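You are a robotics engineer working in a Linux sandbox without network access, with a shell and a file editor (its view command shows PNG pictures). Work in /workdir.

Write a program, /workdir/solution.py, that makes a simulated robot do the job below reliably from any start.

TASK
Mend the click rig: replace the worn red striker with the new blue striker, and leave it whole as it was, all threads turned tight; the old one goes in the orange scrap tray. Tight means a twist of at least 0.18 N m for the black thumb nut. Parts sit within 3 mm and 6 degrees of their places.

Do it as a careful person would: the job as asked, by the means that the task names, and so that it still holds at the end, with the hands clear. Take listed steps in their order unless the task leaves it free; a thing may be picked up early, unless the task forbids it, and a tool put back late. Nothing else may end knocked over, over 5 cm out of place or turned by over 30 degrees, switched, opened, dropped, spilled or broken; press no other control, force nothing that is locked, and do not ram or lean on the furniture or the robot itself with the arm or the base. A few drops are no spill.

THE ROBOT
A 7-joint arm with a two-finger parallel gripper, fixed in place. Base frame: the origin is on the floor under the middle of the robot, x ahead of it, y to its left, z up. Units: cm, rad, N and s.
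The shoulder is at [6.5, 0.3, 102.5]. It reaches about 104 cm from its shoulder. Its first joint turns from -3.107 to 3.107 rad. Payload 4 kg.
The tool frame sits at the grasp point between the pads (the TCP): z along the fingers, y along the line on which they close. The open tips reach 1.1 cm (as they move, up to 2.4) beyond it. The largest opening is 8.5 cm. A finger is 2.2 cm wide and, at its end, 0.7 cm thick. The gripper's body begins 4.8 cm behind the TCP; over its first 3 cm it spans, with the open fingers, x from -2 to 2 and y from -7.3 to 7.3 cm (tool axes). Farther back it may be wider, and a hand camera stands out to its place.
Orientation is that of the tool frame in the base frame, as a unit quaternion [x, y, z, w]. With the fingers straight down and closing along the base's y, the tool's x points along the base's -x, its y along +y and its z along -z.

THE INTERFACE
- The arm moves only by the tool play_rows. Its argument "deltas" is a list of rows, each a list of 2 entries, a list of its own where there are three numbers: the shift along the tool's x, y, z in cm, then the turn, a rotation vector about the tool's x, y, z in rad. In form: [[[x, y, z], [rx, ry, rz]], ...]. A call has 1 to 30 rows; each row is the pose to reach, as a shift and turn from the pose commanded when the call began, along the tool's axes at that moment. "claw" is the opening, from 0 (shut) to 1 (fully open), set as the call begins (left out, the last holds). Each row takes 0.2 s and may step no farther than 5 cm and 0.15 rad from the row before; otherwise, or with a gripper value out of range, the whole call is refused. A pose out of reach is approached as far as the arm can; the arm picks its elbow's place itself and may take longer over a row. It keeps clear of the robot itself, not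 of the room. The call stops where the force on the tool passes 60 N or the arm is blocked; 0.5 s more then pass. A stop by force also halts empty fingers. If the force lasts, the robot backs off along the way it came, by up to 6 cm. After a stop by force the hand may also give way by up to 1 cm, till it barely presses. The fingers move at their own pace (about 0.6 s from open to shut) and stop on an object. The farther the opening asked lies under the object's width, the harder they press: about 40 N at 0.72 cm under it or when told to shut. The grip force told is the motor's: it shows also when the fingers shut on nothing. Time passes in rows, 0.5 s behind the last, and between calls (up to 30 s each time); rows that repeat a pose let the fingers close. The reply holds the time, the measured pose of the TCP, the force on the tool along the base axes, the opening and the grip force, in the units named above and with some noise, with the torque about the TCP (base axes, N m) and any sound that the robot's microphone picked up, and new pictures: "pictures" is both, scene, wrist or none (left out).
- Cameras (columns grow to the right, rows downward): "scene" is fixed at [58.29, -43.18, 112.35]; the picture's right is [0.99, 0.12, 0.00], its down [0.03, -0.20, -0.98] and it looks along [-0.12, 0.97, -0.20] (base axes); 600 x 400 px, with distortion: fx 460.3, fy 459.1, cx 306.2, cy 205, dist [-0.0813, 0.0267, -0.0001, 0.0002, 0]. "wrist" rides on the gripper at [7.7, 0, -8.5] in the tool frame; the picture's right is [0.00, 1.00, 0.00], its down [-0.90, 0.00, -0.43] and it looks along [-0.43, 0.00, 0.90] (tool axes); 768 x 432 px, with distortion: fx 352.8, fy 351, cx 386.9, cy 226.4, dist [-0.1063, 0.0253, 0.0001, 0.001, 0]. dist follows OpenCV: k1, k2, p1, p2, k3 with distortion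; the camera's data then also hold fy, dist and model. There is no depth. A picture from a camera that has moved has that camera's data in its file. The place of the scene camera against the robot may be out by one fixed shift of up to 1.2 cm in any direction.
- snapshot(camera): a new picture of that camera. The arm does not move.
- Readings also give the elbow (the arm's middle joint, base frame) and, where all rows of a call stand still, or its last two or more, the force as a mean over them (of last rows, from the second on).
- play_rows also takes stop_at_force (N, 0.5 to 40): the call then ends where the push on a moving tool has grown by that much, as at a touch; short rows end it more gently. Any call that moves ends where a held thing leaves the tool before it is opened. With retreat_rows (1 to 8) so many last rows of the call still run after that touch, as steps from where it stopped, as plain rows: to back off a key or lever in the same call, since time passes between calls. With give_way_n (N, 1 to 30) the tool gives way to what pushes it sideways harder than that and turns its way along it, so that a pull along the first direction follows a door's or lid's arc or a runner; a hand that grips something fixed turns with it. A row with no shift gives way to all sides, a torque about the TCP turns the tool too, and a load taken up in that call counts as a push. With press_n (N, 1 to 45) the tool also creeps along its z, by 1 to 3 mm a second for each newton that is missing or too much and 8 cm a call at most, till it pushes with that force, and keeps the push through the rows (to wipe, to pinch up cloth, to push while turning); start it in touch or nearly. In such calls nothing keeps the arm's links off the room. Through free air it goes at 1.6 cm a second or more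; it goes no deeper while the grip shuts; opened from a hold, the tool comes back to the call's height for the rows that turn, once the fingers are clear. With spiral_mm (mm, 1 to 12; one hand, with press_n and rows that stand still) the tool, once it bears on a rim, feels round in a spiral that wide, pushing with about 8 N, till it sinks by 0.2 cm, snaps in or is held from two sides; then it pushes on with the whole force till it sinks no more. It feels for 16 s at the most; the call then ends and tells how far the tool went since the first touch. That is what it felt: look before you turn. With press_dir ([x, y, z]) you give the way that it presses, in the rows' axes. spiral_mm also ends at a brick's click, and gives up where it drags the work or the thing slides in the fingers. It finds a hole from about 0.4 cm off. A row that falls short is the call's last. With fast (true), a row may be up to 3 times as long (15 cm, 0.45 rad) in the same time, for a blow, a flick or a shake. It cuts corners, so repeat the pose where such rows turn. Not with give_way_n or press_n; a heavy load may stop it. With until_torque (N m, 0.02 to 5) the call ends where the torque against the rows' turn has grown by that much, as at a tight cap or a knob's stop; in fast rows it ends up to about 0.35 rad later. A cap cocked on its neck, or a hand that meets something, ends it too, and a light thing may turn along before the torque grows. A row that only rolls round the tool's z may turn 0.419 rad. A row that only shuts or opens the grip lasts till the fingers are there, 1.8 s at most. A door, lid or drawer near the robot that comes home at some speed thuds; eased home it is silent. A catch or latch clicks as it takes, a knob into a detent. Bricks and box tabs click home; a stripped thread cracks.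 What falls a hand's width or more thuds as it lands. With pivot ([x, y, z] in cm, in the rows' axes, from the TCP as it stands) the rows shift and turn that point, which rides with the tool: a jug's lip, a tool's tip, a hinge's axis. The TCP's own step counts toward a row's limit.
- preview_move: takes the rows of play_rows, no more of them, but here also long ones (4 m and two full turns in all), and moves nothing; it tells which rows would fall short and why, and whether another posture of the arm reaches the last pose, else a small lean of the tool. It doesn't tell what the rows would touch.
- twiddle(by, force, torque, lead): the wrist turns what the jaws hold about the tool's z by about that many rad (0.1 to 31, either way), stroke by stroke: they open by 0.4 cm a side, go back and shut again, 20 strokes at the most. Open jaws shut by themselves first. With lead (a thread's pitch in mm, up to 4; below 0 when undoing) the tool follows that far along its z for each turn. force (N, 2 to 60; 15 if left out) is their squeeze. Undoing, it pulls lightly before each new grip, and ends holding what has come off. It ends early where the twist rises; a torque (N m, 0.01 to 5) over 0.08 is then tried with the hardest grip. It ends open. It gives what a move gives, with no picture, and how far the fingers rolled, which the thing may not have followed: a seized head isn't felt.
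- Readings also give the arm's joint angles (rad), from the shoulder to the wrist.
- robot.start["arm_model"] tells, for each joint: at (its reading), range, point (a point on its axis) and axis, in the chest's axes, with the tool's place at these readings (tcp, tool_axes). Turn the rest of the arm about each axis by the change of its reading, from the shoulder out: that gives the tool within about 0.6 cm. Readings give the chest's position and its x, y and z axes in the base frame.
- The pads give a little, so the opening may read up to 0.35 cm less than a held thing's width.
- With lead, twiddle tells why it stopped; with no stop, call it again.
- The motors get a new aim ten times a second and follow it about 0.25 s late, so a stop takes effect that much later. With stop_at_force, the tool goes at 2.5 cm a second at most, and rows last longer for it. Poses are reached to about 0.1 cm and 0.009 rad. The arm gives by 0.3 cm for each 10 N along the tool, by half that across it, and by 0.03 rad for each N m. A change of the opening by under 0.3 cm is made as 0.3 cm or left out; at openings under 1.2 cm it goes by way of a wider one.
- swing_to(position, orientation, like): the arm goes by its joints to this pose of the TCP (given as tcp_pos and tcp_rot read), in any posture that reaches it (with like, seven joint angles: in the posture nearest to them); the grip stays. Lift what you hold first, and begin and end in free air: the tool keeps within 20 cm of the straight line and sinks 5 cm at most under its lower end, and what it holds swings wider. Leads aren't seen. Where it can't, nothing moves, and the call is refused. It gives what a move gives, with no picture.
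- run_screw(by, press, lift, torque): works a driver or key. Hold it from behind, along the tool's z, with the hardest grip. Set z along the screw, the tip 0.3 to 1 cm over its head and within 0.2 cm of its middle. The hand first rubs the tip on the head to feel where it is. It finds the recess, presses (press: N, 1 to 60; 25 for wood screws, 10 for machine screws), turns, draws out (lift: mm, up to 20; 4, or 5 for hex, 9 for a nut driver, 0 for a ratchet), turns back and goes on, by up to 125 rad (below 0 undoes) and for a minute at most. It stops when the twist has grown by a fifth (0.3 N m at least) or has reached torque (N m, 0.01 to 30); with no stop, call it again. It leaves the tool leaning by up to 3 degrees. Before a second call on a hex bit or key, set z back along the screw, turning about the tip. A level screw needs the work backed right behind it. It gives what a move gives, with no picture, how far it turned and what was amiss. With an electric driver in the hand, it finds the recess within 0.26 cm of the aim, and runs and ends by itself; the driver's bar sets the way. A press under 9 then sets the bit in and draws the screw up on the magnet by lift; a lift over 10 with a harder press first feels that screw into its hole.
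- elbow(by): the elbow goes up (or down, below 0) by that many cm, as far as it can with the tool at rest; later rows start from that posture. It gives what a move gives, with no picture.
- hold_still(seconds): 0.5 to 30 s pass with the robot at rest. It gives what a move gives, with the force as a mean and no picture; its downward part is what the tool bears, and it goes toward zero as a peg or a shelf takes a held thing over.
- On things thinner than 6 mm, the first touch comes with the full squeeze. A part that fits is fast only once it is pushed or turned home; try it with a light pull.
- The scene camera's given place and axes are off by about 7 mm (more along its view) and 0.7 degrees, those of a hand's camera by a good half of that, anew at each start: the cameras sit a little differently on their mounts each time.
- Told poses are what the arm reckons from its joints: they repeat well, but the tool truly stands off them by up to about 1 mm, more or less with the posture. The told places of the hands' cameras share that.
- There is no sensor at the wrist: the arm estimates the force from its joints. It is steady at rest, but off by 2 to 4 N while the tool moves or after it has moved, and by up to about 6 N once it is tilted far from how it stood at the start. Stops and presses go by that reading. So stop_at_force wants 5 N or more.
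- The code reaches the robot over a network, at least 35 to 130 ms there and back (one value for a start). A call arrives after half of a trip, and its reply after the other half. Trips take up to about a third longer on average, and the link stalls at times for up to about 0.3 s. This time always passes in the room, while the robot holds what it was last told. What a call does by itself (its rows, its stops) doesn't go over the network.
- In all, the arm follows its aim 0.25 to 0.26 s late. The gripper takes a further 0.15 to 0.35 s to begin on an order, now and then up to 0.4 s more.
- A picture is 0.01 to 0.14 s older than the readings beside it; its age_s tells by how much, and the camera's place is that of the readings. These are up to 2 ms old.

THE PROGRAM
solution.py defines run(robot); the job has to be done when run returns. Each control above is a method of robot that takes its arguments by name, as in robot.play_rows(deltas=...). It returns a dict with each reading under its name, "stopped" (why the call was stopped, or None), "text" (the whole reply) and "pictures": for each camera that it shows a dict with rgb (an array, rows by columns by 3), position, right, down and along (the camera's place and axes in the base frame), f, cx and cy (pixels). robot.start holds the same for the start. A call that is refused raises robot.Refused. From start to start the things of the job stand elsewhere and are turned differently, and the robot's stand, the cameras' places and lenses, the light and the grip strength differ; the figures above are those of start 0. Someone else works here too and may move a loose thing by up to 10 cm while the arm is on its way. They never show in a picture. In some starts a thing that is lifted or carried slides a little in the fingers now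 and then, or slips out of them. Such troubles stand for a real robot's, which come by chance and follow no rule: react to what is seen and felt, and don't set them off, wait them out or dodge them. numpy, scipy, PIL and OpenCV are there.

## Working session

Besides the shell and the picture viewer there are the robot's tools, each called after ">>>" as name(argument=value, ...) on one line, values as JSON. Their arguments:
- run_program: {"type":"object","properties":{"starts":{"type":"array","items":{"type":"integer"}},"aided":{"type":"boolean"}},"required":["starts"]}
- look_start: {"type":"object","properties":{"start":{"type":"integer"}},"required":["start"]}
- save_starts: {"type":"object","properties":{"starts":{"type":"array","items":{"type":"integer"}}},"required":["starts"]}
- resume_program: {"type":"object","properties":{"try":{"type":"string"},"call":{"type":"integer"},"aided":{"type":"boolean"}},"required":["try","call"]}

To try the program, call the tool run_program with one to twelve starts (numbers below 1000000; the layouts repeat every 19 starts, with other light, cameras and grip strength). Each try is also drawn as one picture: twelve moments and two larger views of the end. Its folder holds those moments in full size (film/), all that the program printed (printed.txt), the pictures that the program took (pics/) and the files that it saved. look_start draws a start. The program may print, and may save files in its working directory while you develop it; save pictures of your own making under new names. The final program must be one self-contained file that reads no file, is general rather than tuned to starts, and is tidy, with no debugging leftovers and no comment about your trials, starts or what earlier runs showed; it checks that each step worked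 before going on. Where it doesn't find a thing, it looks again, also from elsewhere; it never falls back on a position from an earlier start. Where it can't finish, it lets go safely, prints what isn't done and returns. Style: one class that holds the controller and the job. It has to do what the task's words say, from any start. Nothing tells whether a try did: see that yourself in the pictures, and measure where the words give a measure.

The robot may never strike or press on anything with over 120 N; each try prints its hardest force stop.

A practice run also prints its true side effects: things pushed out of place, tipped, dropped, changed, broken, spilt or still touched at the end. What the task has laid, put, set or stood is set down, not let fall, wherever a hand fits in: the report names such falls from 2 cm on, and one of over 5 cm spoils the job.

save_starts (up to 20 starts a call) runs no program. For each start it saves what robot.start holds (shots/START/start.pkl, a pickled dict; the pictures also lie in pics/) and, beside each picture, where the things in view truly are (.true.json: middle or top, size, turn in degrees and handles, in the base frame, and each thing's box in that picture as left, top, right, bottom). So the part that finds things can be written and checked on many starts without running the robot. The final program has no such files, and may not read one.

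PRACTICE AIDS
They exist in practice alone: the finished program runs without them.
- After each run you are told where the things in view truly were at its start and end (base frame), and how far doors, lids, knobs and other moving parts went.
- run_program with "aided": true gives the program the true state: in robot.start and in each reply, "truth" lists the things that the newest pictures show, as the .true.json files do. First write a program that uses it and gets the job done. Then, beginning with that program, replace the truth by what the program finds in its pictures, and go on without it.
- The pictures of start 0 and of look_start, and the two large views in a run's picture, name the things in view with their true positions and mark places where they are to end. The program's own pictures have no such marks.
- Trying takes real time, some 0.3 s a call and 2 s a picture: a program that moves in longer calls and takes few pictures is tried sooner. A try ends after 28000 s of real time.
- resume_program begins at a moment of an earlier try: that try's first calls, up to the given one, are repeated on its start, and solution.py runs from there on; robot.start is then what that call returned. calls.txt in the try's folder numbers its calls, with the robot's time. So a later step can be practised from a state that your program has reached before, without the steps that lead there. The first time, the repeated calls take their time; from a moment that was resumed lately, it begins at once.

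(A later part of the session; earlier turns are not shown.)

>>> run_program(starts=[702,800,801,802,803,804,805,806,807,808,809,816])

```text
start 702: the program ran to its end; ended at 1522 s after 458 calls; force stops 0; side effects: none; picture: runs/035_start702/film.png
truly, at the start (base frame, cm): new blue striker middle [48.5, 63.0, 79.0], turned 0.0 degrees; blue striker middle [28.1, 59.0, 82.4], turned 0.0 degrees; orange buffer middle [24.9, 59.0, 85.5], turned 0.0 degrees; orange buffer middle [28.1, 59.0, 85.5], turned 0.0 degrees; white coil block middle [26.5, 59.0, 87.7], turned 0.0 degrees; yellow clamp bar middle [26.5, 59.0, 89.3], turned 0.0 degrees; black thumb nut middle [17.7, 59.0, 90.4], turned 0.0 degrees; black thumb nut middle [35.3, 59.0, 90.4], turned 0.0 degrees; worn red striker middle [24.9, 59.0, 82.4], turned 0.0 degrees; orange scrap tray top [0.5, 63.0, 75.4], turned 0.0 degrees; left mouse button middle [28.3, 60.7, 78.9], turned to -0.0 degrees (shut 0.0, open 1.0); right mouse button middle [24.7, 60.7, 78.9], turned to -0.0 degrees (shut 0.0, open 1.0)
truly, at the end (base frame, cm): new blue striker middle [24.9, 59.0, 82.4], turned 15.0 degrees; blue striker middle [28.1, 59.0, 82.4], turned 0.0 degrees; orange buffer middle [24.9, 59.0, 85.5], turned 0.0 degrees; orange buffer middle [28.1, 59.0, 85.5], turned 0.0 degrees; white coil block middle [26.6, 59.0, 87.7], turned 0.0 degrees; yellow clamp bar middle [26.5, 59.0, 89.3], turned 0.0 degrees; black thumb nut middle [17.7, 59.0, 90.4], turned 56.0 degrees; black thumb nut middle [35.3, 59.0, 90.4], turned -122.0 degrees; worn red striker middle [-0.4, 62.4, 76.2], turned 134.0 degrees; orange scrap tray top [0.5, 63.0, 75.4], turned 0.0 degrees; right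 mouse button middle [24.7, 60.7, 78.9], turned to -0.0 degrees (shut 0.0, open 1.0); left mouse button middle [28.3, 60.7, 78.9], turned to -0.0 degrees (shut 0.0, open 1.0); finished mouse middle [26.5, 63.3, 78.1], turned 0.0 degrees; white palm cover middle [26.5, 67.2, 78.6], turned 0.0 degrees; orange scrap tray middle [0.5, 63.0, 76.2], turned 0.0 degrees; leaflet middle [29.9, 88.9, 88.3], turned -1.0 degrees
truly, parts that move: left mouse button turns from 0 (shut) to 1 (open) degrees: -0 at the start, -0 to -0 on the way, -0 at the end; right mouse button turns from 0 (shut) to 1 (open) degrees: -0 at the start, -0 to -0 on the way, -0 at the end; yellow speed button slides from 0 (shut) to 1 (open) mm: -0 at the start, -0 to -0 on the way, -0 at the end; yellow thumb button slides from 0 (shut) to 1 (open) mm: -0 at the start, -0 to -0 on the way, -0 at the end; scroll wheel turns from 0 (shut) to 360 (open) degrees: -0 at the start, -0 to -0 on the way, -0 at the end
trying again: the right thumb nut slipped out of the fingers
the rig is mended and the worn striker lies in the tray

start 800: the program ran to its end; ended at 1306 s after 331 calls; force stops 0; side effects: none; picture: runs/035_start800/film.png
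truly, at the start (base frame, cm): new blue striker middle [71.8, 17.3, 79.0], turned -45.0 degrees; blue striker middle [54.5, 28.9, 82.4], turned -45.0 degrees; orange buffer middle [52.3, 31.2, 85.5], turned -45.0 degrees; orange buffer middle [54.5, 28.9, 85.5], turned -45.0 degrees; white coil block middle [53.4, 30.1, 87.7], turned -45.0 degrees; yellow clamp bar middle [53.4, 30.1, 89.3], turned -45.0 degrees; black thumb nut middle [47.2, 36.3, 90.4], turned -45.0 degrees; black thumb nut middle [59.6, 23.8, 90.4], turned -45.0 degrees; worn red striker middle [52.3, 31.2, 82.4], turned -45.0 degrees; orange scrap tray top [37.8, 51.3, 75.4], turned -45.0 degrees
truly, at the end (base frame, cm): new blue striker middle [52.3, 31.2, 82.4], turned -45.0 degrees; blue striker middle [54.5, 28.9, 82.4], turned -45.0 degrees; orange buffer middle [52.3, 31.1, 85.5], turned -45.0 degrees; orange buffer middle [54.5, 28.9, 85.5], turned -45.0 degrees; white coil block middle [53.4, 30.0, 87.7], turned -45.0 degrees; yellow clamp bar middle [53.4, 30.0, 89.3], turned -45.0 degrees; black thumb nut middle [47.2, 36.3, 90.4], turned 37.0 degrees; black thumb nut middle [59.6, 23.8, 90.4], turned -13.0 degrees; worn red striker middle [36.7, 51.7, 76.2], turned 89.0 degrees; orange scrap tray top [37.8, 51.3, 75.4], turned -45.0 degrees; scroll wheel middle [54.0, 30.7, 78.6], turned to -0.0 degrees (shut 0.0, open 360.0); right mouse button middle [53.3, 32.5, 78.9], turned to -0.0 degrees (shut 0.0, open 1.0); left mouse button middle [55.9, 30.0, 78.9], turned to -0.0 degrees (shut 0.0, open 1.0); finished mouse middle [56.5, 33.1, 78.1], turned -45.0 degrees; white palm cover middle [59.2, 35.9, 78.6], turned -45.0 degrees; orange scrap tray middle [37.8, 51.3, 76.2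], turned -45.0 degrees
truly, parts that move: right mouse button turns from 0 (shut) to 1 (open) degrees: -0 at the start, -0 to -0 on the way, -0 at the end; scroll wheel turns from 0 (shut) to 360 (open) degrees: -0 at the start, -0 to -0 on the way, -0 at the end; left mouse button turns from 0 (shut) to 1 (open) degrees: -0 at the start, -0 to -0 on the way, -0 at the end; yellow speed button slides from 0 (shut) to 1 (open) mm: -0 at the start, -0 to -0 on the way, -0 at the end; yellow thumb button slides from 0 (shut) to 1 (open) mm: -0 at the start, -0 to -0 on the way, -0 at the end
trying again: the coil block is no longer where it was seen
the rig is mended and the worn striker lies in the tray

start 801: the program ran to its end; ended at 1385 s after 367 calls; force stops 0; side effects: none; picture: runs/035_start801/film.png
truly, at the start (base frame, cm): new blue striker middle [68.0, -43.5, 79.0], turned -90.0 degrees; blue striker middle [64.0, -23.1, 82.4], turned -90.0 degrees; orange buffer middle [64.0, -19.9, 85.5], turned -90.0 degrees; orange buffer middle [64.0, -23.1, 85.5], turned -90.0 degrees; white coil block middle [64.0, -21.5, 87.7], turned -90.0 degrees; yellow clamp bar middle [64.0, -21.5, 89.3], turned -90.0 degrees; black thumb nut middle [64.0, -12.7, 90.4], turned -90.0 degrees; black thumb nut middle [64.0, -30.3, 90.4], turned -90.0 degrees; worn red striker middle [64.0, -19.9, 82.4], turned -90.0 degrees; right mouse button middle [65.7, -19.7, 78.9], turned to -0.0 degrees (shut 0.0, open 1.0); left mouse button middle [65.7, -23.3, 78.9], turned to -0.0 degrees (shut 0.0, open 1.0); yellow speed button middle [67.4, -21.5, 79.6], slid to -0.0 (shut 0.0, open 0.1); finished mouse middle [68.4, -21.5, 78.1], turned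 -90.0 degrees; white palm cover middle [72.2, -21.5, 78.6], turned -90.0 degrees
truly, at the end (base frame, cm): new blue striker middle [64.0, -19.8, 82.4], turned -60.0 degrees; blue striker middle [64.0, -23.1, 82.4], turned -90.0 degrees; orange buffer middle [64.1, -19.8, 85.5], turned -68.0 degrees; orange buffer middle [64.0, -23.1, 85.5], turned -90.0 degrees; white coil block middle [64.1, -21.5, 87.7], turned -90.0 degrees; yellow clamp bar middle [64.0, -21.5, 89.3], turned -90.0 degrees; black thumb nut middle [64.0, -12.7, 90.4], turned -25.0 degrees; black thumb nut middle [64.0, -30.3, 90.4], turned -73.0 degrees; worn red striker middle [67.5, 5.5, 76.2], turned 44.0 degrees; left mouse button middle [65.7, -23.3, 78.9], turned to -0.0 degrees (shut 0.0, open 1.0); right mouse button middle [65.7, -19.7, 78.9], turned to -0.0 degrees (shut 0.0, open 1.0); finished mouse middle [68.4, -21.5, 78.1], turned -90.0 degrees; white palm cover middle [72.2, -21.5, 78.6], turned -90.0 degrees; orange scrap tray middle [68.0, 4.5, 76.2], turned -90.0 degrees
truly, parts that move: right mouse button turns from 0 (shut) to 1 (open) degrees: -0 at the start, -0 to -0 on the way, -0 at the end; left mouse button turns from 0 (shut) to 1 (open) degrees: -0 at the start, -0 to -0 on the way, -0 at the end; yellow speed button slides from 0 (shut) to 1 (open) mm: -0 at the start, -0 to -0 on the way, -0 at the end; yellow thumb button slides from 0 (shut) to 1 (open) mm: -0 at the start, -0 to -0 on the way, -0 at the end; scroll wheel turns from 0 (shut) to 360 (open) degrees: -0 at the start, -0 to -0 on the way, -0 at the end
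trying again: the new striker has shifted in the fingers
the rig is mended and the worn striker lies in the tray

start 802: the program ran to its end; ended at 1302 s after 320 calls; force stops 0; side effects: none; picture: runs/035_start802/film.png
truly, at the start (base frame, cm): new blue striker middle [48.5, 63.0, 79.0], turned 0.0 degrees; blue striker middle [28.1, 59.0, 82.4], turned 0.0 degrees; orange buffer middle [24.9, 59.0, 85.5], turned 0.0 degrees; orange buffer middle [28.1, 59.0, 85.5], turned 0.0 degrees; white coil block middle [26.5, 59.0, 87.7], turned 0.0 degrees; yellow clamp bar middle [26.5, 59.0, 89.3], turned 0.0 degrees; black thumb nut middle [17.7, 59.0, 90.4], turned 0.0 degrees; black thumb nut middle [35.3, 59.0, 90.4], turned 0.0 degrees; worn red striker middle [24.9, 59.0, 82.4], turned 0.0 degrees
truly, at the end (base frame, cm): new blue striker middle [24.9, 59.0, 82.4], turned 15.0 degrees; blue striker middle [28.1, 59.0, 82.4], turned 0.0 degrees; orange buffer middle [24.9, 59.0, 85.5], turned 0.0 degrees; orange buffer middle [28.1, 59.0, 85.5], turned 0.0 degrees; white coil block middle [26.6, 59.0, 87.7], turned 0.0 degrees; yellow clamp bar middle [26.6, 59.0, 89.3], turned 0.0 degrees; black thumb nut middle [17.7, 59.0, 90.4], turned 54.0 degrees; black thumb nut middle [35.3, 59.0, 90.4], turned 14.0 degrees; worn red striker middle [-0.4, 62.4, 76.2], turned 135.0 degrees; scroll wheel middle [26.5, 59.9, 78.6], turned to -0.0 degrees (shut 0.0, open 360.0); left mouse button middle [28.3, 60.7, 78.9], turned to -0.0 degrees (shut 0.0, open 1.0); right mouse button middle [24.7, 60.7, 78.9], turned to -0.0 degrees (shut 0.0, open 1.0); finished mouse middle [26.5, 63.3, 78.1], turned 0.0 degrees; white palm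 cover middle [26.5, 67.2, 78.6], turned 0.0 degrees; orange scrap tray middle [0.5, 63.0, 76.2], turned 0.0 degrees
truly, parts that move: scroll wheel turns from 0 (shut) to 360 (open) degrees: -0 at the start, -0 to -0 on the way, -0 at the end; right mouse button turns from 0 (shut) to 1 (open) degrees: -0 at the start, -0 to -0 on the way, -0 at the end; left mouse button turns from 0 (shut) to 1 (open) degrees: -0 at the start, -0 to -0 on the way, -0 at the end; yellow speed button slides from 0 (shut) to 1 (open) mm: -0 at the start, -0 to -0 on the way, -0 at the end; yellow thumb button slides from 0 (shut) to 1 (open) mm: -0 at the start, -0 to -0 on the way, -0 at the end
the rig is mended and the worn striker lies in the tray

start 803: the program ran to its end; ended at 852 s after 293 calls; force stops 0; side effects: none; picture: runs/035_start803/film.png
truly, at the start (base frame, cm): new blue striker middle [48.5, 63.0, 79.0], turned 0.0 degrees; blue striker middle [28.1, 59.0, 82.4], turned 0.0 degrees; orange buffer middle [24.9, 59.0, 85.5], turned 0.0 degrees; orange buffer middle [28.1, 59.0, 85.5], turned 0.0 degrees; white coil block middle [26.5, 59.0, 87.7], turned 0.0 degrees; yellow clamp bar middle [26.5, 59.0, 89.3], turned 0.0 degrees; black thumb nut middle [17.7, 59.0, 90.4], turned 0.0 degrees; black thumb nut middle [35.3, 59.0, 90.4], turned 0.0 degrees; worn red striker middle [24.9, 59.0, 82.4], turned 0.0 degrees; orange scrap tray top [0.5, 63.0, 75.4], turned 0.0 degrees
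truly, at the end (base frame, cm): new blue striker middle [24.9, 59.0, 82.4], turned 15.0 degrees; blue striker middle [28.1, 59.0, 82.4], turned 0.0 degrees; orange buffer middle [25.0, 59.0, 85.5], turned 0.0 degrees; orange buffer middle [28.1, 59.0, 85.5], turned 0.0 degrees; white coil block middle [26.1, 46.5, 76.6], turned -16.0 degrees; yellow clamp bar middle [26.6, 40.5, 75.3], turned 0.0 degrees; black thumb nut middle [2.5, 47.5, 75.8], turned 73.0 degrees; black thumb nut middle [44.4, 47.5, 75.8], turned 26.0 degrees; worn red striker middle [-0.5, 62.4, 76.2], turned 134.0 degrees; orange scrap tray top [0.5, 63.0, 75.4], turned 0.0 degrees; right mouse button middle [24.7, 60.7, 78.9], turned to -0.0 degrees (shut 0.0, open 1.0); left mouse button middle [28.3, 60.7, 78.9], turned to -0.0 degrees (shut 0.0, open 1.0); yellow speed button middle [26.5, 62.4, 79.6], slid to -0.0 (shut 0.0, open 0.1); yellow thumb button middle [29.6, 62.1, 78.4], slid to -0.0 (shut 0.0, open 0.1); frosted light guide middle [26.5, 64.4, 79.0], turned 0.0 degrees; finished mouse middle [26.5, 63.3, 78.1], turned 0.0 degrees
truly, parts that move: right mouse button turns from 0 (shut) to 1 (open) degrees: -0 at the start, -0 to -0 on the way, -0 at the end; left mouse button turns from 0 (shut) to 1 (open) degrees: -0 at the start, -0 to -0 on the way, -0 at the end; yellow speed button slides from 0 (shut) to 1 (open) mm: -0 at the start, -0 to -0 on the way, -0 at the end; yellow thumb button slides from 0 (shut) to 1 (open) mm: -0 at the start, -0 to -0 on the way, -0 at the end; scroll wheel turns from 0 (shut) to 360 (open) degrees: -0 at the start, -0 to -0 on the way, -0 at the end
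trying again: the coil block slipped out of the fingers
stopped: the coil block is nowhere to be seen. Not done: put on the coil block; put on the clamp bar; tighten the left thumb nut; tighten the right thumb nut

start 804: the program ran to its end; ended at 1230 s after 403 calls; force stops 0; side effects: rig nut on the floor; picture: runs/035_start804/film.png
truly, at the start (base frame, cm): new blue striker middle [71.8, 17.3, 79.0], turned -45.0 degrees; blue striker middle [54.5, 28.9, 82.4], turned -45.0 degrees; orange buffer middle [52.3, 31.2, 85.5], turned -45.0 degrees; orange buffer middle [54.5, 28.9, 85.5], turned -45.0 degrees; white coil block middle [53.4, 30.1, 87.7], turned -45.0 degrees; yellow clamp bar middle [53.4, 30.1, 89.3], turned -45.0 degrees; black thumb nut middle [47.2, 36.3, 90.4], turned -45.0 degrees; black thumb nut middle [59.6, 23.8, 90.4], turned -45.0 degrees; worn red striker middle [52.3, 31.2, 82.4], turned -45.0 degrees; orange scrap tray top [37.8, 51.3, 75.4], turned -45.0 degrees
truly, at the end (base frame, cm): new blue striker middle [52.3, 31.2, 82.4], turned -45.0 degrees; blue striker middle [54.5, 28.9, 82.4], turned -45.0 degrees; orange buffer middle [52.3, 31.2, 85.5], turned -45.0 degrees; orange buffer middle [54.5, 28.9, 85.5], turned -45.0 degrees; white coil block middle [53.5, 30.0, 87.7], turned -45.0 degrees; yellow clamp bar middle [53.4, 30.1, 89.3], turned -45.0 degrees; black thumb nut middle [47.2, 36.3, 90.4], turned 33.0 degrees; worn red striker middle [36.7, 51.5, 76.2], turned 90.0 degrees; orange scrap tray top [37.8, 51.3, 75.4], turned -45.0 degrees; left mouse button middle [55.9, 30.0, 78.9], turned to -0.0 degrees (shut 0.0, open 1.0); right mouse button middle [53.3, 32.5,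 78.9], turned to -0.0 degrees (shut 0.0, open 1.0); finished mouse middle [56.5, 33.1, 78.1], turned -45.0 degrees; white palm cover middle [59.2, 35.9, 78.6], turned -45.0 degrees; orange scrap tray middle [37.8, 51.3, 76.2], turned -45.0 degrees
truly, parts that move: left mouse button turns from 0 (shut) to 1 (open) degrees: -0 at the start, -0 to -0 on the way, -0 at the end; right mouse button turns from 0 (shut) to 1 (open) degrees: -0 at the start, -0 to -0 on the way, -0 at the end; yellow speed button slides from 0 (shut) to 1 (open) mm: -0 at the start, -0 to -0 on the way, -0 at the end; yellow thumb button slides from 0 (shut) to 1 (open) mm: -0 at the start, -0 to -0 on the way, -0 at the end; scroll wheel turns from 0 (shut) to 360 (open) degrees: -0 at the start, -0 to -0 on the way, -0 at the end
trying again: the clamp bar slipped out of the fingers
trying again: the right thumb nut slipped out of the fingers
trying again: the right thumb nut slipped out of the fingers
stopped: the right thumb nut is nowhere to be seen. Not done: tighten the right thumb nut

start 805: the program ran to its end; ended at 1307 s after 326 calls; force stops 0; side effects: none; picture: runs/035_start805/film.png
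truly, at the start (base frame, cm): new blue striker middle [71.8, 17.3, 79.0], turned -45.0 degrees; blue striker middle [54.5, 28.9, 82.4], turned -45.0 degrees; orange buffer middle [52.3, 31.2, 85.5], turned -45.0 degrees; orange buffer middle [54.5, 28.9, 85.5], turned -45.0 degrees; white coil block middle [53.4, 30.1, 87.7], turned -45.0 degrees; yellow clamp bar middle [53.4, 30.1, 89.3], turned -45.0 degrees; black thumb nut middle [47.2, 36.3, 90.4], turned -45.0 degrees; black thumb nut middle [59.6, 23.8, 90.4], turned -45.0 degrees; worn red striker middle [52.3, 31.2, 82.4], turned -45.0 degrees; orange scrap tray top [37.8, 51.3, 75.4], turned -45.0 degrees
truly, at the end (base frame, cm): new blue striker middle [52.3, 31.2, 82.4], turned -45.0 degrees; blue striker middle [54.5, 28.9, 82.4], turned -45.0 degrees; orange buffer middle [52.3, 31.2, 85.5], turned -45.0 degrees; orange buffer middle [54.5, 28.9, 85.5], turned -45.0 degrees; white coil block middle [53.4, 30.1, 87.7], turned -45.0 degrees; yellow clamp bar middle [53.4, 30.1, 89.3], turned -45.0 degrees; black thumb nut middle [47.2, 36.3, 90.4], turned 37.0 degrees; black thumb nut middle [59.6, 23.8, 90.4], turned -21.0 degrees; worn red striker middle [36.7, 52.5, 76.2], turned 88.0 degrees; orange scrap tray top [37.8, 51.3, 75.4], turned -45.0 degrees; right mouse button middle [53.3, 32.5, 78.9], turned to -0.0 degrees (shut 0.0, open 1.0); left mouse button middle [55.9, 30.0, 78.9], turned to -0.0 degrees (shut 0.0, open 1.0); finished mouse middle [56.5, 33.1, 78.1], turned -45.0 degrees; white palm cover middle [59.2, 35.9, 78.6], turned -45.0 degrees; orange scrap tray middle [37.8, 51.3, 76.2], turned -45.0 degrees; leaflet middle [74.3, 51.0, 88.3], turned -65.0 degrees
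truly, parts that move: left mouse button turns from 0 (shut) to 1 (open) degrees: -0 at the start, -0 to -0 on the way, -0 at the end; right mouse button turns from 0 (shut) to 1 (open) degrees: -0 at the start, -0 to -0 on the way, -0 at the end; yellow speed button slides from 0 (shut) to 1 (open) mm: -0 at the start, -0 to -0 on the way, -0 at the end; yellow thumb button slides from 0 (shut) to 1 (open) mm: -0 at the start, -0 to -0 on the way, -0 at the end; scroll wheel turns from 0 (shut) to 360 (open) degrees: -0 at the start, -0 to -0 on the way, -0 at the end
the rig is mended and the worn striker lies in the tray

start 806: the program ran to its end; ended at 1286 s after 318 calls; force stops 0; side effects: none; picture: runs/035_start806/film.png
truly, at the start (base frame, cm): new blue striker middle [71.8, 17.3, 79.0], turned -45.0 degrees; blue striker middle [54.5, 28.9, 82.4], turned -45.0 degrees; orange buffer middle [52.3, 31.2, 85.5], turned -45.0 degrees; orange buffer middle [54.5, 28.9, 85.5], turned -45.0 degrees; white coil block middle [53.4, 30.1, 87.7], turned -45.0 degrees; yellow clamp bar middle [53.4, 30.1, 89.3], turned -45.0 degrees; black thumb nut middle [47.2, 36.3, 90.4], turned -45.0 degrees; black thumb nut middle [59.6, 23.8, 90.4], turned -45.0 degrees; worn red striker middle [52.3, 31.2, 82.4], turned -45.0 degrees; orange scrap tray top [37.8, 51.3, 75.4], turned -45.0 degrees; left mouse button middle [55.9, 30.0, 78.9], turned to -0.0 degrees (shut 0.0, open 1.0); yellow speed button middle [55.8, 32.4, 79.6], slid to -0.0 (shut 0.0, open 0.1); right mouse button middle [53.3, 32.5, 78.9], turned to -0.0 degrees (shut 0.0, open 1.0)
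truly, at the end (base frame, cm): new blue striker middle [52.3, 31.2, 82.4], turned -45.0 degrees; blue striker middle [54.5, 28.9, 82.4], turned -45.0 degrees; orange buffer middle [52.2, 31.2, 85.5], turned -45.0 degrees; orange buffer middle [54.5, 28.9, 85.5], turned -45.0 degrees; white coil block middle [53.4, 30.1, 87.7], turned -45.0 degrees; yellow clamp bar middle [53.4, 30.0, 89.3], turned -45.0 degrees; black thumb nut middle [47.2, 36.3, 90.4], turned 39.0 degrees; black thumb nut middle [59.6, 23.8, 90.4], turned -11.0 degrees; worn red striker middle [36.7, 51.5, 76.2], turned -89.0 degrees; orange scrap tray top [37.8, 51.3, 75.4], turned -45.0 degrees; right mouse button middle [53.3, 32.5, 78.9], turned to -0.0 degrees (shut 0.0, open 1.0); left mouse button middle [55.9, 30.0, 78.9], turned to -0.0 degrees (shut 0.0, open 1.0); finished mouse middle [56.5, 33.1, 78.1], turned -45.0 degrees; white palm cover middle [59.2, 35.9, 78.6], turned -45.0 degrees; orange scrap tray middle [37.8, 51.3, 76.2], turned -45.0 degrees
truly, parts that move: left mouse button turns from 0 (shut) to 1 (open) degrees: -0 at the start, -0 to -0 on the way, -0 at the end; yellow speed button slides from 0 (shut) to 1 (open) mm: -0 at the start, -0 to -0 on the way, -0 at the end; right mouse button turns from 0 (shut) to 1 (open) degrees: -0 at the start, -0 to -0 on the way, -0 at the end; yellow thumb button slides from 0 (shut) to 1 (open) mm: -0 at the start, -0 to -0 on the way, -0 at the end; scroll wheel turns from 0 (shut) to 360 (open) degrees: -0 at the start, -0 to -0 on the way, -0 at the end
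the rig is mended and the worn striker lies in the tray

start 807: the program ran to its end; ended at 1301 s after 334 calls; force stops 0; side effects: none; picture: runs/035_start807/film.png
truly, at the start (base frame, cm): new blue striker middle [71.8, 17.3, 79.0], turned -45.0 degrees; blue striker middle [54.5, 28.9, 82.4], turned -45.0 degrees; orange buffer middle [52.3, 31.2, 85.5], turned -45.0 degrees; orange buffer middle [54.5, 28.9, 85.5], turned -45.0 degrees; white coil block middle [53.4, 30.1, 87.7], turned -45.0 degrees; yellow clamp bar middle [53.4, 30.1, 89.3], turned -45.0 degrees; black thumb nut middle [47.2, 36.3, 90.4], turned -45.0 degrees; black thumb nut middle [59.6, 23.8, 90.4], turned -45.0 degrees; worn red striker middle [52.3, 31.2, 82.4], turned -45.0 degrees; orange scrap tray top [37.8, 51.3, 75.4], turned -45.0 degrees; left mouse button middle [55.9, 30.0, 78.9], turned to -0.0 degrees (shut 0.0, open 1.0)
truly, at the end (base frame, cm): new blue striker middle [52.2, 31.1, 82.4], turned -45.0 degrees; blue striker middle [54.5, 28.9, 82.4], turned -45.0 degrees; orange buffer middle [52.2, 31.2, 85.5], turned -45.0 degrees; orange buffer middle [54.5, 28.9, 85.5], turned -45.0 degrees; white coil block middle [53.5, 30.1, 87.7], turned -45.0 degrees; yellow clamp bar middle [53.4, 30.1, 89.3], turned -45.0 degrees; black thumb nut middle [47.2, 36.3, 90.4], turned 13.0 degrees; black thumb nut middle [59.6, 23.8, 90.4], turned -12.0 degrees; worn red striker middle [36.7, 51.4, 76.2], turned -92.0 degrees; orange scrap tray top [37.8, 51.3, 75.4], turned -45.0 degrees; right mouse button middle [53.3, 32.5, 78.9], turned to -0.0 degrees (shut 0.0, open 1.0); left mouse button middle [55.9, 30.0, 78.9], turned to -0.0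 degrees (shut 0.0, open 1.0); finished mouse middle [56.5, 33.1, 78.1], turned -45.0 degrees; white palm cover middle [59.2, 35.9, 78.6], turned -45.0 degrees; orange scrap tray middle [37.8, 51.3, 76.2], turned -45.0 degrees; leaflet middle [65.4, 55.0, 88.3], turned -48.0 degrees
truly, parts that move: left mouse button turns from 0 (shut) to 1 (open) degrees: -0 at the start, -0 to -0 on the way, -0 at the end; right mouse button turns from 0 (shut) to 1 (open) degrees: -0 at the start, -0 to -0 on the way, -0 at the end; yellow speed button slides from 0 (shut) to 1 (open) mm: -0 at the start, -0 to -0 on the way, -0 at the end; yellow thumb button slides from 0 (shut) to 1 (open) mm: -0 at the start, -0 to -0 on the way, -0 at the end; scroll wheel turns from 0 (shut) to 360 (open) degrees: -0 at the start, -0 to -0 on the way, -0 at the end
trying again: the left thumb nut slipped out of the fingers
the rig is mended and the worn striker lies in the tray

start 808: the program ran to its end; ended at 729 s after 219 calls; force stops 0; side effects: none; picture: runs/035_start808/film.png
truly, at the start (base frame, cm): new blue striker middle [64.7, 31.5, 79.0], turned -45.0 degrees; blue striker middle [47.4, 43.1, 82.4], turned -45.0 degrees; orange buffer middle [45.2, 45.3, 85.5], turned -45.0 degrees; orange buffer middle [47.4, 43.1, 85.5], turned -45.0 degrees; white coil block middle [46.3, 44.2, 87.7], turned -45.0 degrees; yellow clamp bar middle [46.3, 44.2, 89.3], turned -45.0 degrees; black thumb nut middle [40.1, 50.4, 90.4], turned -45.0 degrees; black thumb nut middle [52.5, 38.0, 90.4], turned -45.0 degrees; worn red striker middle [45.2, 45.3, 82.4], turned -45.0 degrees; orange scrap tray top [34.6, 58.5, 75.4], turned -125.0 degrees
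truly, at the end (base frame, cm): new blue striker middle [49.2, 25.4, 75.8], turned -62.0 degrees; blue striker middle [47.4, 43.1, 82.4], turned -45.0 degrees; orange buffer middle [27.5, 46.6, 75.7], turned -45.0 degrees; orange buffer middle [47.4, 43.1, 85.5], turned -45.0 degrees; white coil block middle [38.2, 36.0, 76.3], turned -45.0 degrees; yellow clamp bar middle [33.1, 31.0, 75.3], turned -45.0 degrees; black thumb nut middle [21.1, 53.0, 75.8], turned 60.0 degrees; black thumb nut middle [50.9, 23.5, 75.8], turned 14.0 degrees; worn red striker middle [33.4, 58.2, 76.2], turned -65.0 degrees; orange scrap tray top [34.6, 58.5, 75.4], turned -125.0 degrees; right mouse button middle [46.2, 46.7, 78.9], turned to -0.0 degrees (shut 0.0, open 1.0); left mouse button middle [48.8, 44.1, 78.9], turned to -0.0 degrees (shut 0.0, open 1.0); yellow speed button middle [48.7, 46.6, 79.6], slid to -0.0 (shut 0.0, open 0.1); yellow thumb button middle [50.7, 44.2, 78.4], slid to -0.0 (shut 0.0, open 0.1); frosted light guide middle [50.1, 48.0, 79.0], turned -45.0 degrees; finished mouse middle [49.4, 47.3, 78.1], turned -45.0 degrees
truly, parts that move: left mouse button turns from 0 (shut) to 1 (open) degrees: -0 at the start, -0 to -0 on the way, -0 at the end; right mouse button turns from 0 (shut) to 1 (open) degrees: -0 at the start, -0 to -0 on the way, -0 at the end; yellow speed button slides from 0 (shut) to 1 (open) mm: -0 at the start, -0 to -0 on the way, -0 at the end; yellow thumb button slides from 0 (shut) to 1 (open) mm: -0 at the start, -0 to -0 on the way, -0 at the end; scroll wheel turns from 0 (shut) to 360 (open) degrees: -0 at the start, -0 to -0 on the way, -0 at the end
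trying again: the new striker slipped out of the fingers
trying again: there is no room to take the new striker
trying again: there is no room to take the new striker
trying again: there is no room to take the new striker
trying again: there is no room to take the new striker
trying again: there is no room to take the new striker
stopped: the same step went wrong again and again. Not done: put on the new striker; put on the buffer; put on the coil block; put on the clamp bar; tighten the left thumb nut; tighten the right thumb nut

start 809: the program ran to its end; ended at 1305 s after 320 calls; force stops 0; side effects: none; picture: runs/035_start809/film.png
truly, at the start (base frame, cm): new blue striker middle [71.8, 17.3, 79.0], turned -45.0 degrees; blue striker middle [54.5, 28.9, 82.4], turned -45.0 degrees; orange buffer middle [52.3, 31.2, 85.5], turned -45.0 degrees; orange buffer middle [54.5, 28.9, 85.5], turned -45.0 degrees; white coil block middle [53.4, 30.1, 87.7], turned -45.0 degrees; yellow clamp bar middle [53.4, 30.1, 89.3], turned -45.0 degrees; black thumb nut middle [47.2, 36.3, 90.4], turned -45.0 degrees; black thumb nut middle [59.6, 23.8, 90.4], turned -45.0 degrees; worn red striker middle [52.3, 31.2, 82.4], turned -45.0 degrees; orange scrap tray top [37.8, 51.3, 75.4], turned -45.0 degrees
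truly, at the end (base frame, cm): new blue striker middle [52.3, 31.2, 82.4], turned -45.0 degrees; blue striker middle [54.5, 28.9, 82.4], turned -45.0 degrees; orange buffer middle [52.3, 31.2, 85.5], turned -45.0 degrees; orange buffer middle [54.5, 28.9, 85.5], turned -45.0 degrees; white coil block middle [53.5, 30.1, 87.7], turned -45.0 degrees; yellow clamp bar middle [53.4, 30.1, 89.3], turned -45.0 degrees; black thumb nut middle [47.2, 36.3, 90.4], turned 39.0 degrees; black thumb nut middle [59.6, 23.8, 90.4], turned -11.0 degrees; worn red striker middle [36.8, 51.5, 76.2], turned 90.0 degrees; orange scrap tray top [37.8, 51.3, 75.4], turned -45.0 degrees; left mouse button middle [55.9, 30.0, 78.9], turned to -0.0 degrees (shut 0.0, open 1.0); right mouse button middle [53.3, 32.5, 78.9], turned to -0.0 degrees (shut 0.0, open 1.0); finished mouse middle [56.5, 33.1, 78.1], turned -45.0 degrees; white palm cover middle [59.2, 35.9, 78.6], turned -45.0 degrees; orange scrap tray middle [37.8, 51.3, 76.2], turned -45.0 degrees; leaflet middle [68.3, 54.8, 88.3], turned -51.0 degrees
truly, parts that move: left mouse button turns from 0 (shut) to 1 (open) degrees: -0 at the start, -0 to -0 on the way, -0 at the end; right mouse button turns from 0 (shut) to 1 (open) degrees: -0 at the start, -0 to -0 on the way, -0 at the end; yellow speed button slides from 0 (shut) to 1 (open) mm: -0 at the start, -0 to -0 on the way, -0 at the end; yellow thumb button slides from 0 (shut) to 1 (open) mm: -0 at the start, -0 to -0 on the way, -0 at the end; scroll wheel turns from 0 (shut) to 360 (open) degrees: -0 at the start, -0 to -0 on the way, -0 at the end
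the rig is mended and the worn striker lies in the tray

start 816: the program ran to its end; ended at 1359 s after 365 calls; force stops 0; side effects: none; picture: runs/035_start816/film.png
truly, at the start (base frame, cm): new blue striker middle [48.5, 63.0, 79.0], turned 0.0 degrees; blue striker middle [28.1, 59.0, 82.4], turned 0.0 degrees; orange buffer middle [24.9, 59.0, 85.5], turned 0.0 degrees; orange buffer middle [28.1, 59.0, 85.5], turned 0.0 degrees; white coil block middle [26.5, 59.0, 87.7], turned 0.0 degrees; yellow clamp bar middle [26.5, 59.0, 89.3], turned 0.0 degrees; black thumb nut middle [17.7, 59.0, 90.4], turned 0.0 degrees; black thumb nut middle [35.3, 59.0, 90.4], turned 0.0 degrees; worn red striker middle [24.9, 59.0, 82.4], turned 0.0 degrees; orange scrap tray top [0.5, 63.0, 75.4], turned 0.0 degrees
truly, at the end (base frame, cm): new blue striker middle [25.0, 59.0, 82.4], turned 47.0 degrees; blue striker middle [28.1, 59.0, 82.4], turned 0.0 degrees; orange buffer middle [25.0, 59.0, 85.5], turned -158.0 degrees; orange buffer middle [28.1, 59.0, 85.5], turned 0.0 degrees; white coil block middle [26.6, 59.0, 87.7], turned 0.0 degrees; yellow clamp bar middle [26.5, 59.0, 89.3], turned 0.0 degrees; black thumb nut middle [17.7, 59.0, 90.4], turned 66.0 degrees; black thumb nut middle [35.3, 59.0, 90.4], turned 16.0 degrees; worn red striker middle [-0.7, 62.8, 76.2], turned 134.0 degrees; orange scrap tray top [0.5, 63.0, 75.4], turned 0.0 degrees; left mouse button middle [28.3, 60.7, 78.9], turned to -0.0 degrees (shut 0.0, open 1.0); right mouse button middle [24.7, 60.7, 78.9], turned to -0.0 degrees (shut 0.0, open 1.0); finished mouse middle [26.5, 63.3, 78.1], turned 0.0 degrees; white palm cover middle [26.5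, 67.2, 78.6], turned 0.0 degrees; orange scrap tray middle [0.5, 63.0, 76.2], turned 0.0 degrees; leaflet middle [29.9, 88.9, 88.3], turned -1.0 degrees
truly, parts that move: right mouse button turns from 0 (shut) to 1 (open) degrees: -0 at the start, -0 to -0 on the way, -0 at the end; left mouse button turns from 0 (shut) to 1 (open) degrees: -0 at the start, -0 to -0 on the way, -0 at the end; yellow speed button slides from 0 (shut) to 1 (open) mm: -0 at the start, -0 to -0 on the way, -0 at the end; yellow thumb button slides from 0 (shut) to 1 (open) mm: -0 at the start, -0 to -0 on the way, -0 at the end; scroll wheel turns from 0 (shut) to 360 (open) degrees: -0 at the start, -0 to -0 on the way, -0 at the end
trying again: the buffer is no longer where it was seen
trying again: the buffer has shifted in the fingers
the rig is mended and the worn striker lies in the tray
```

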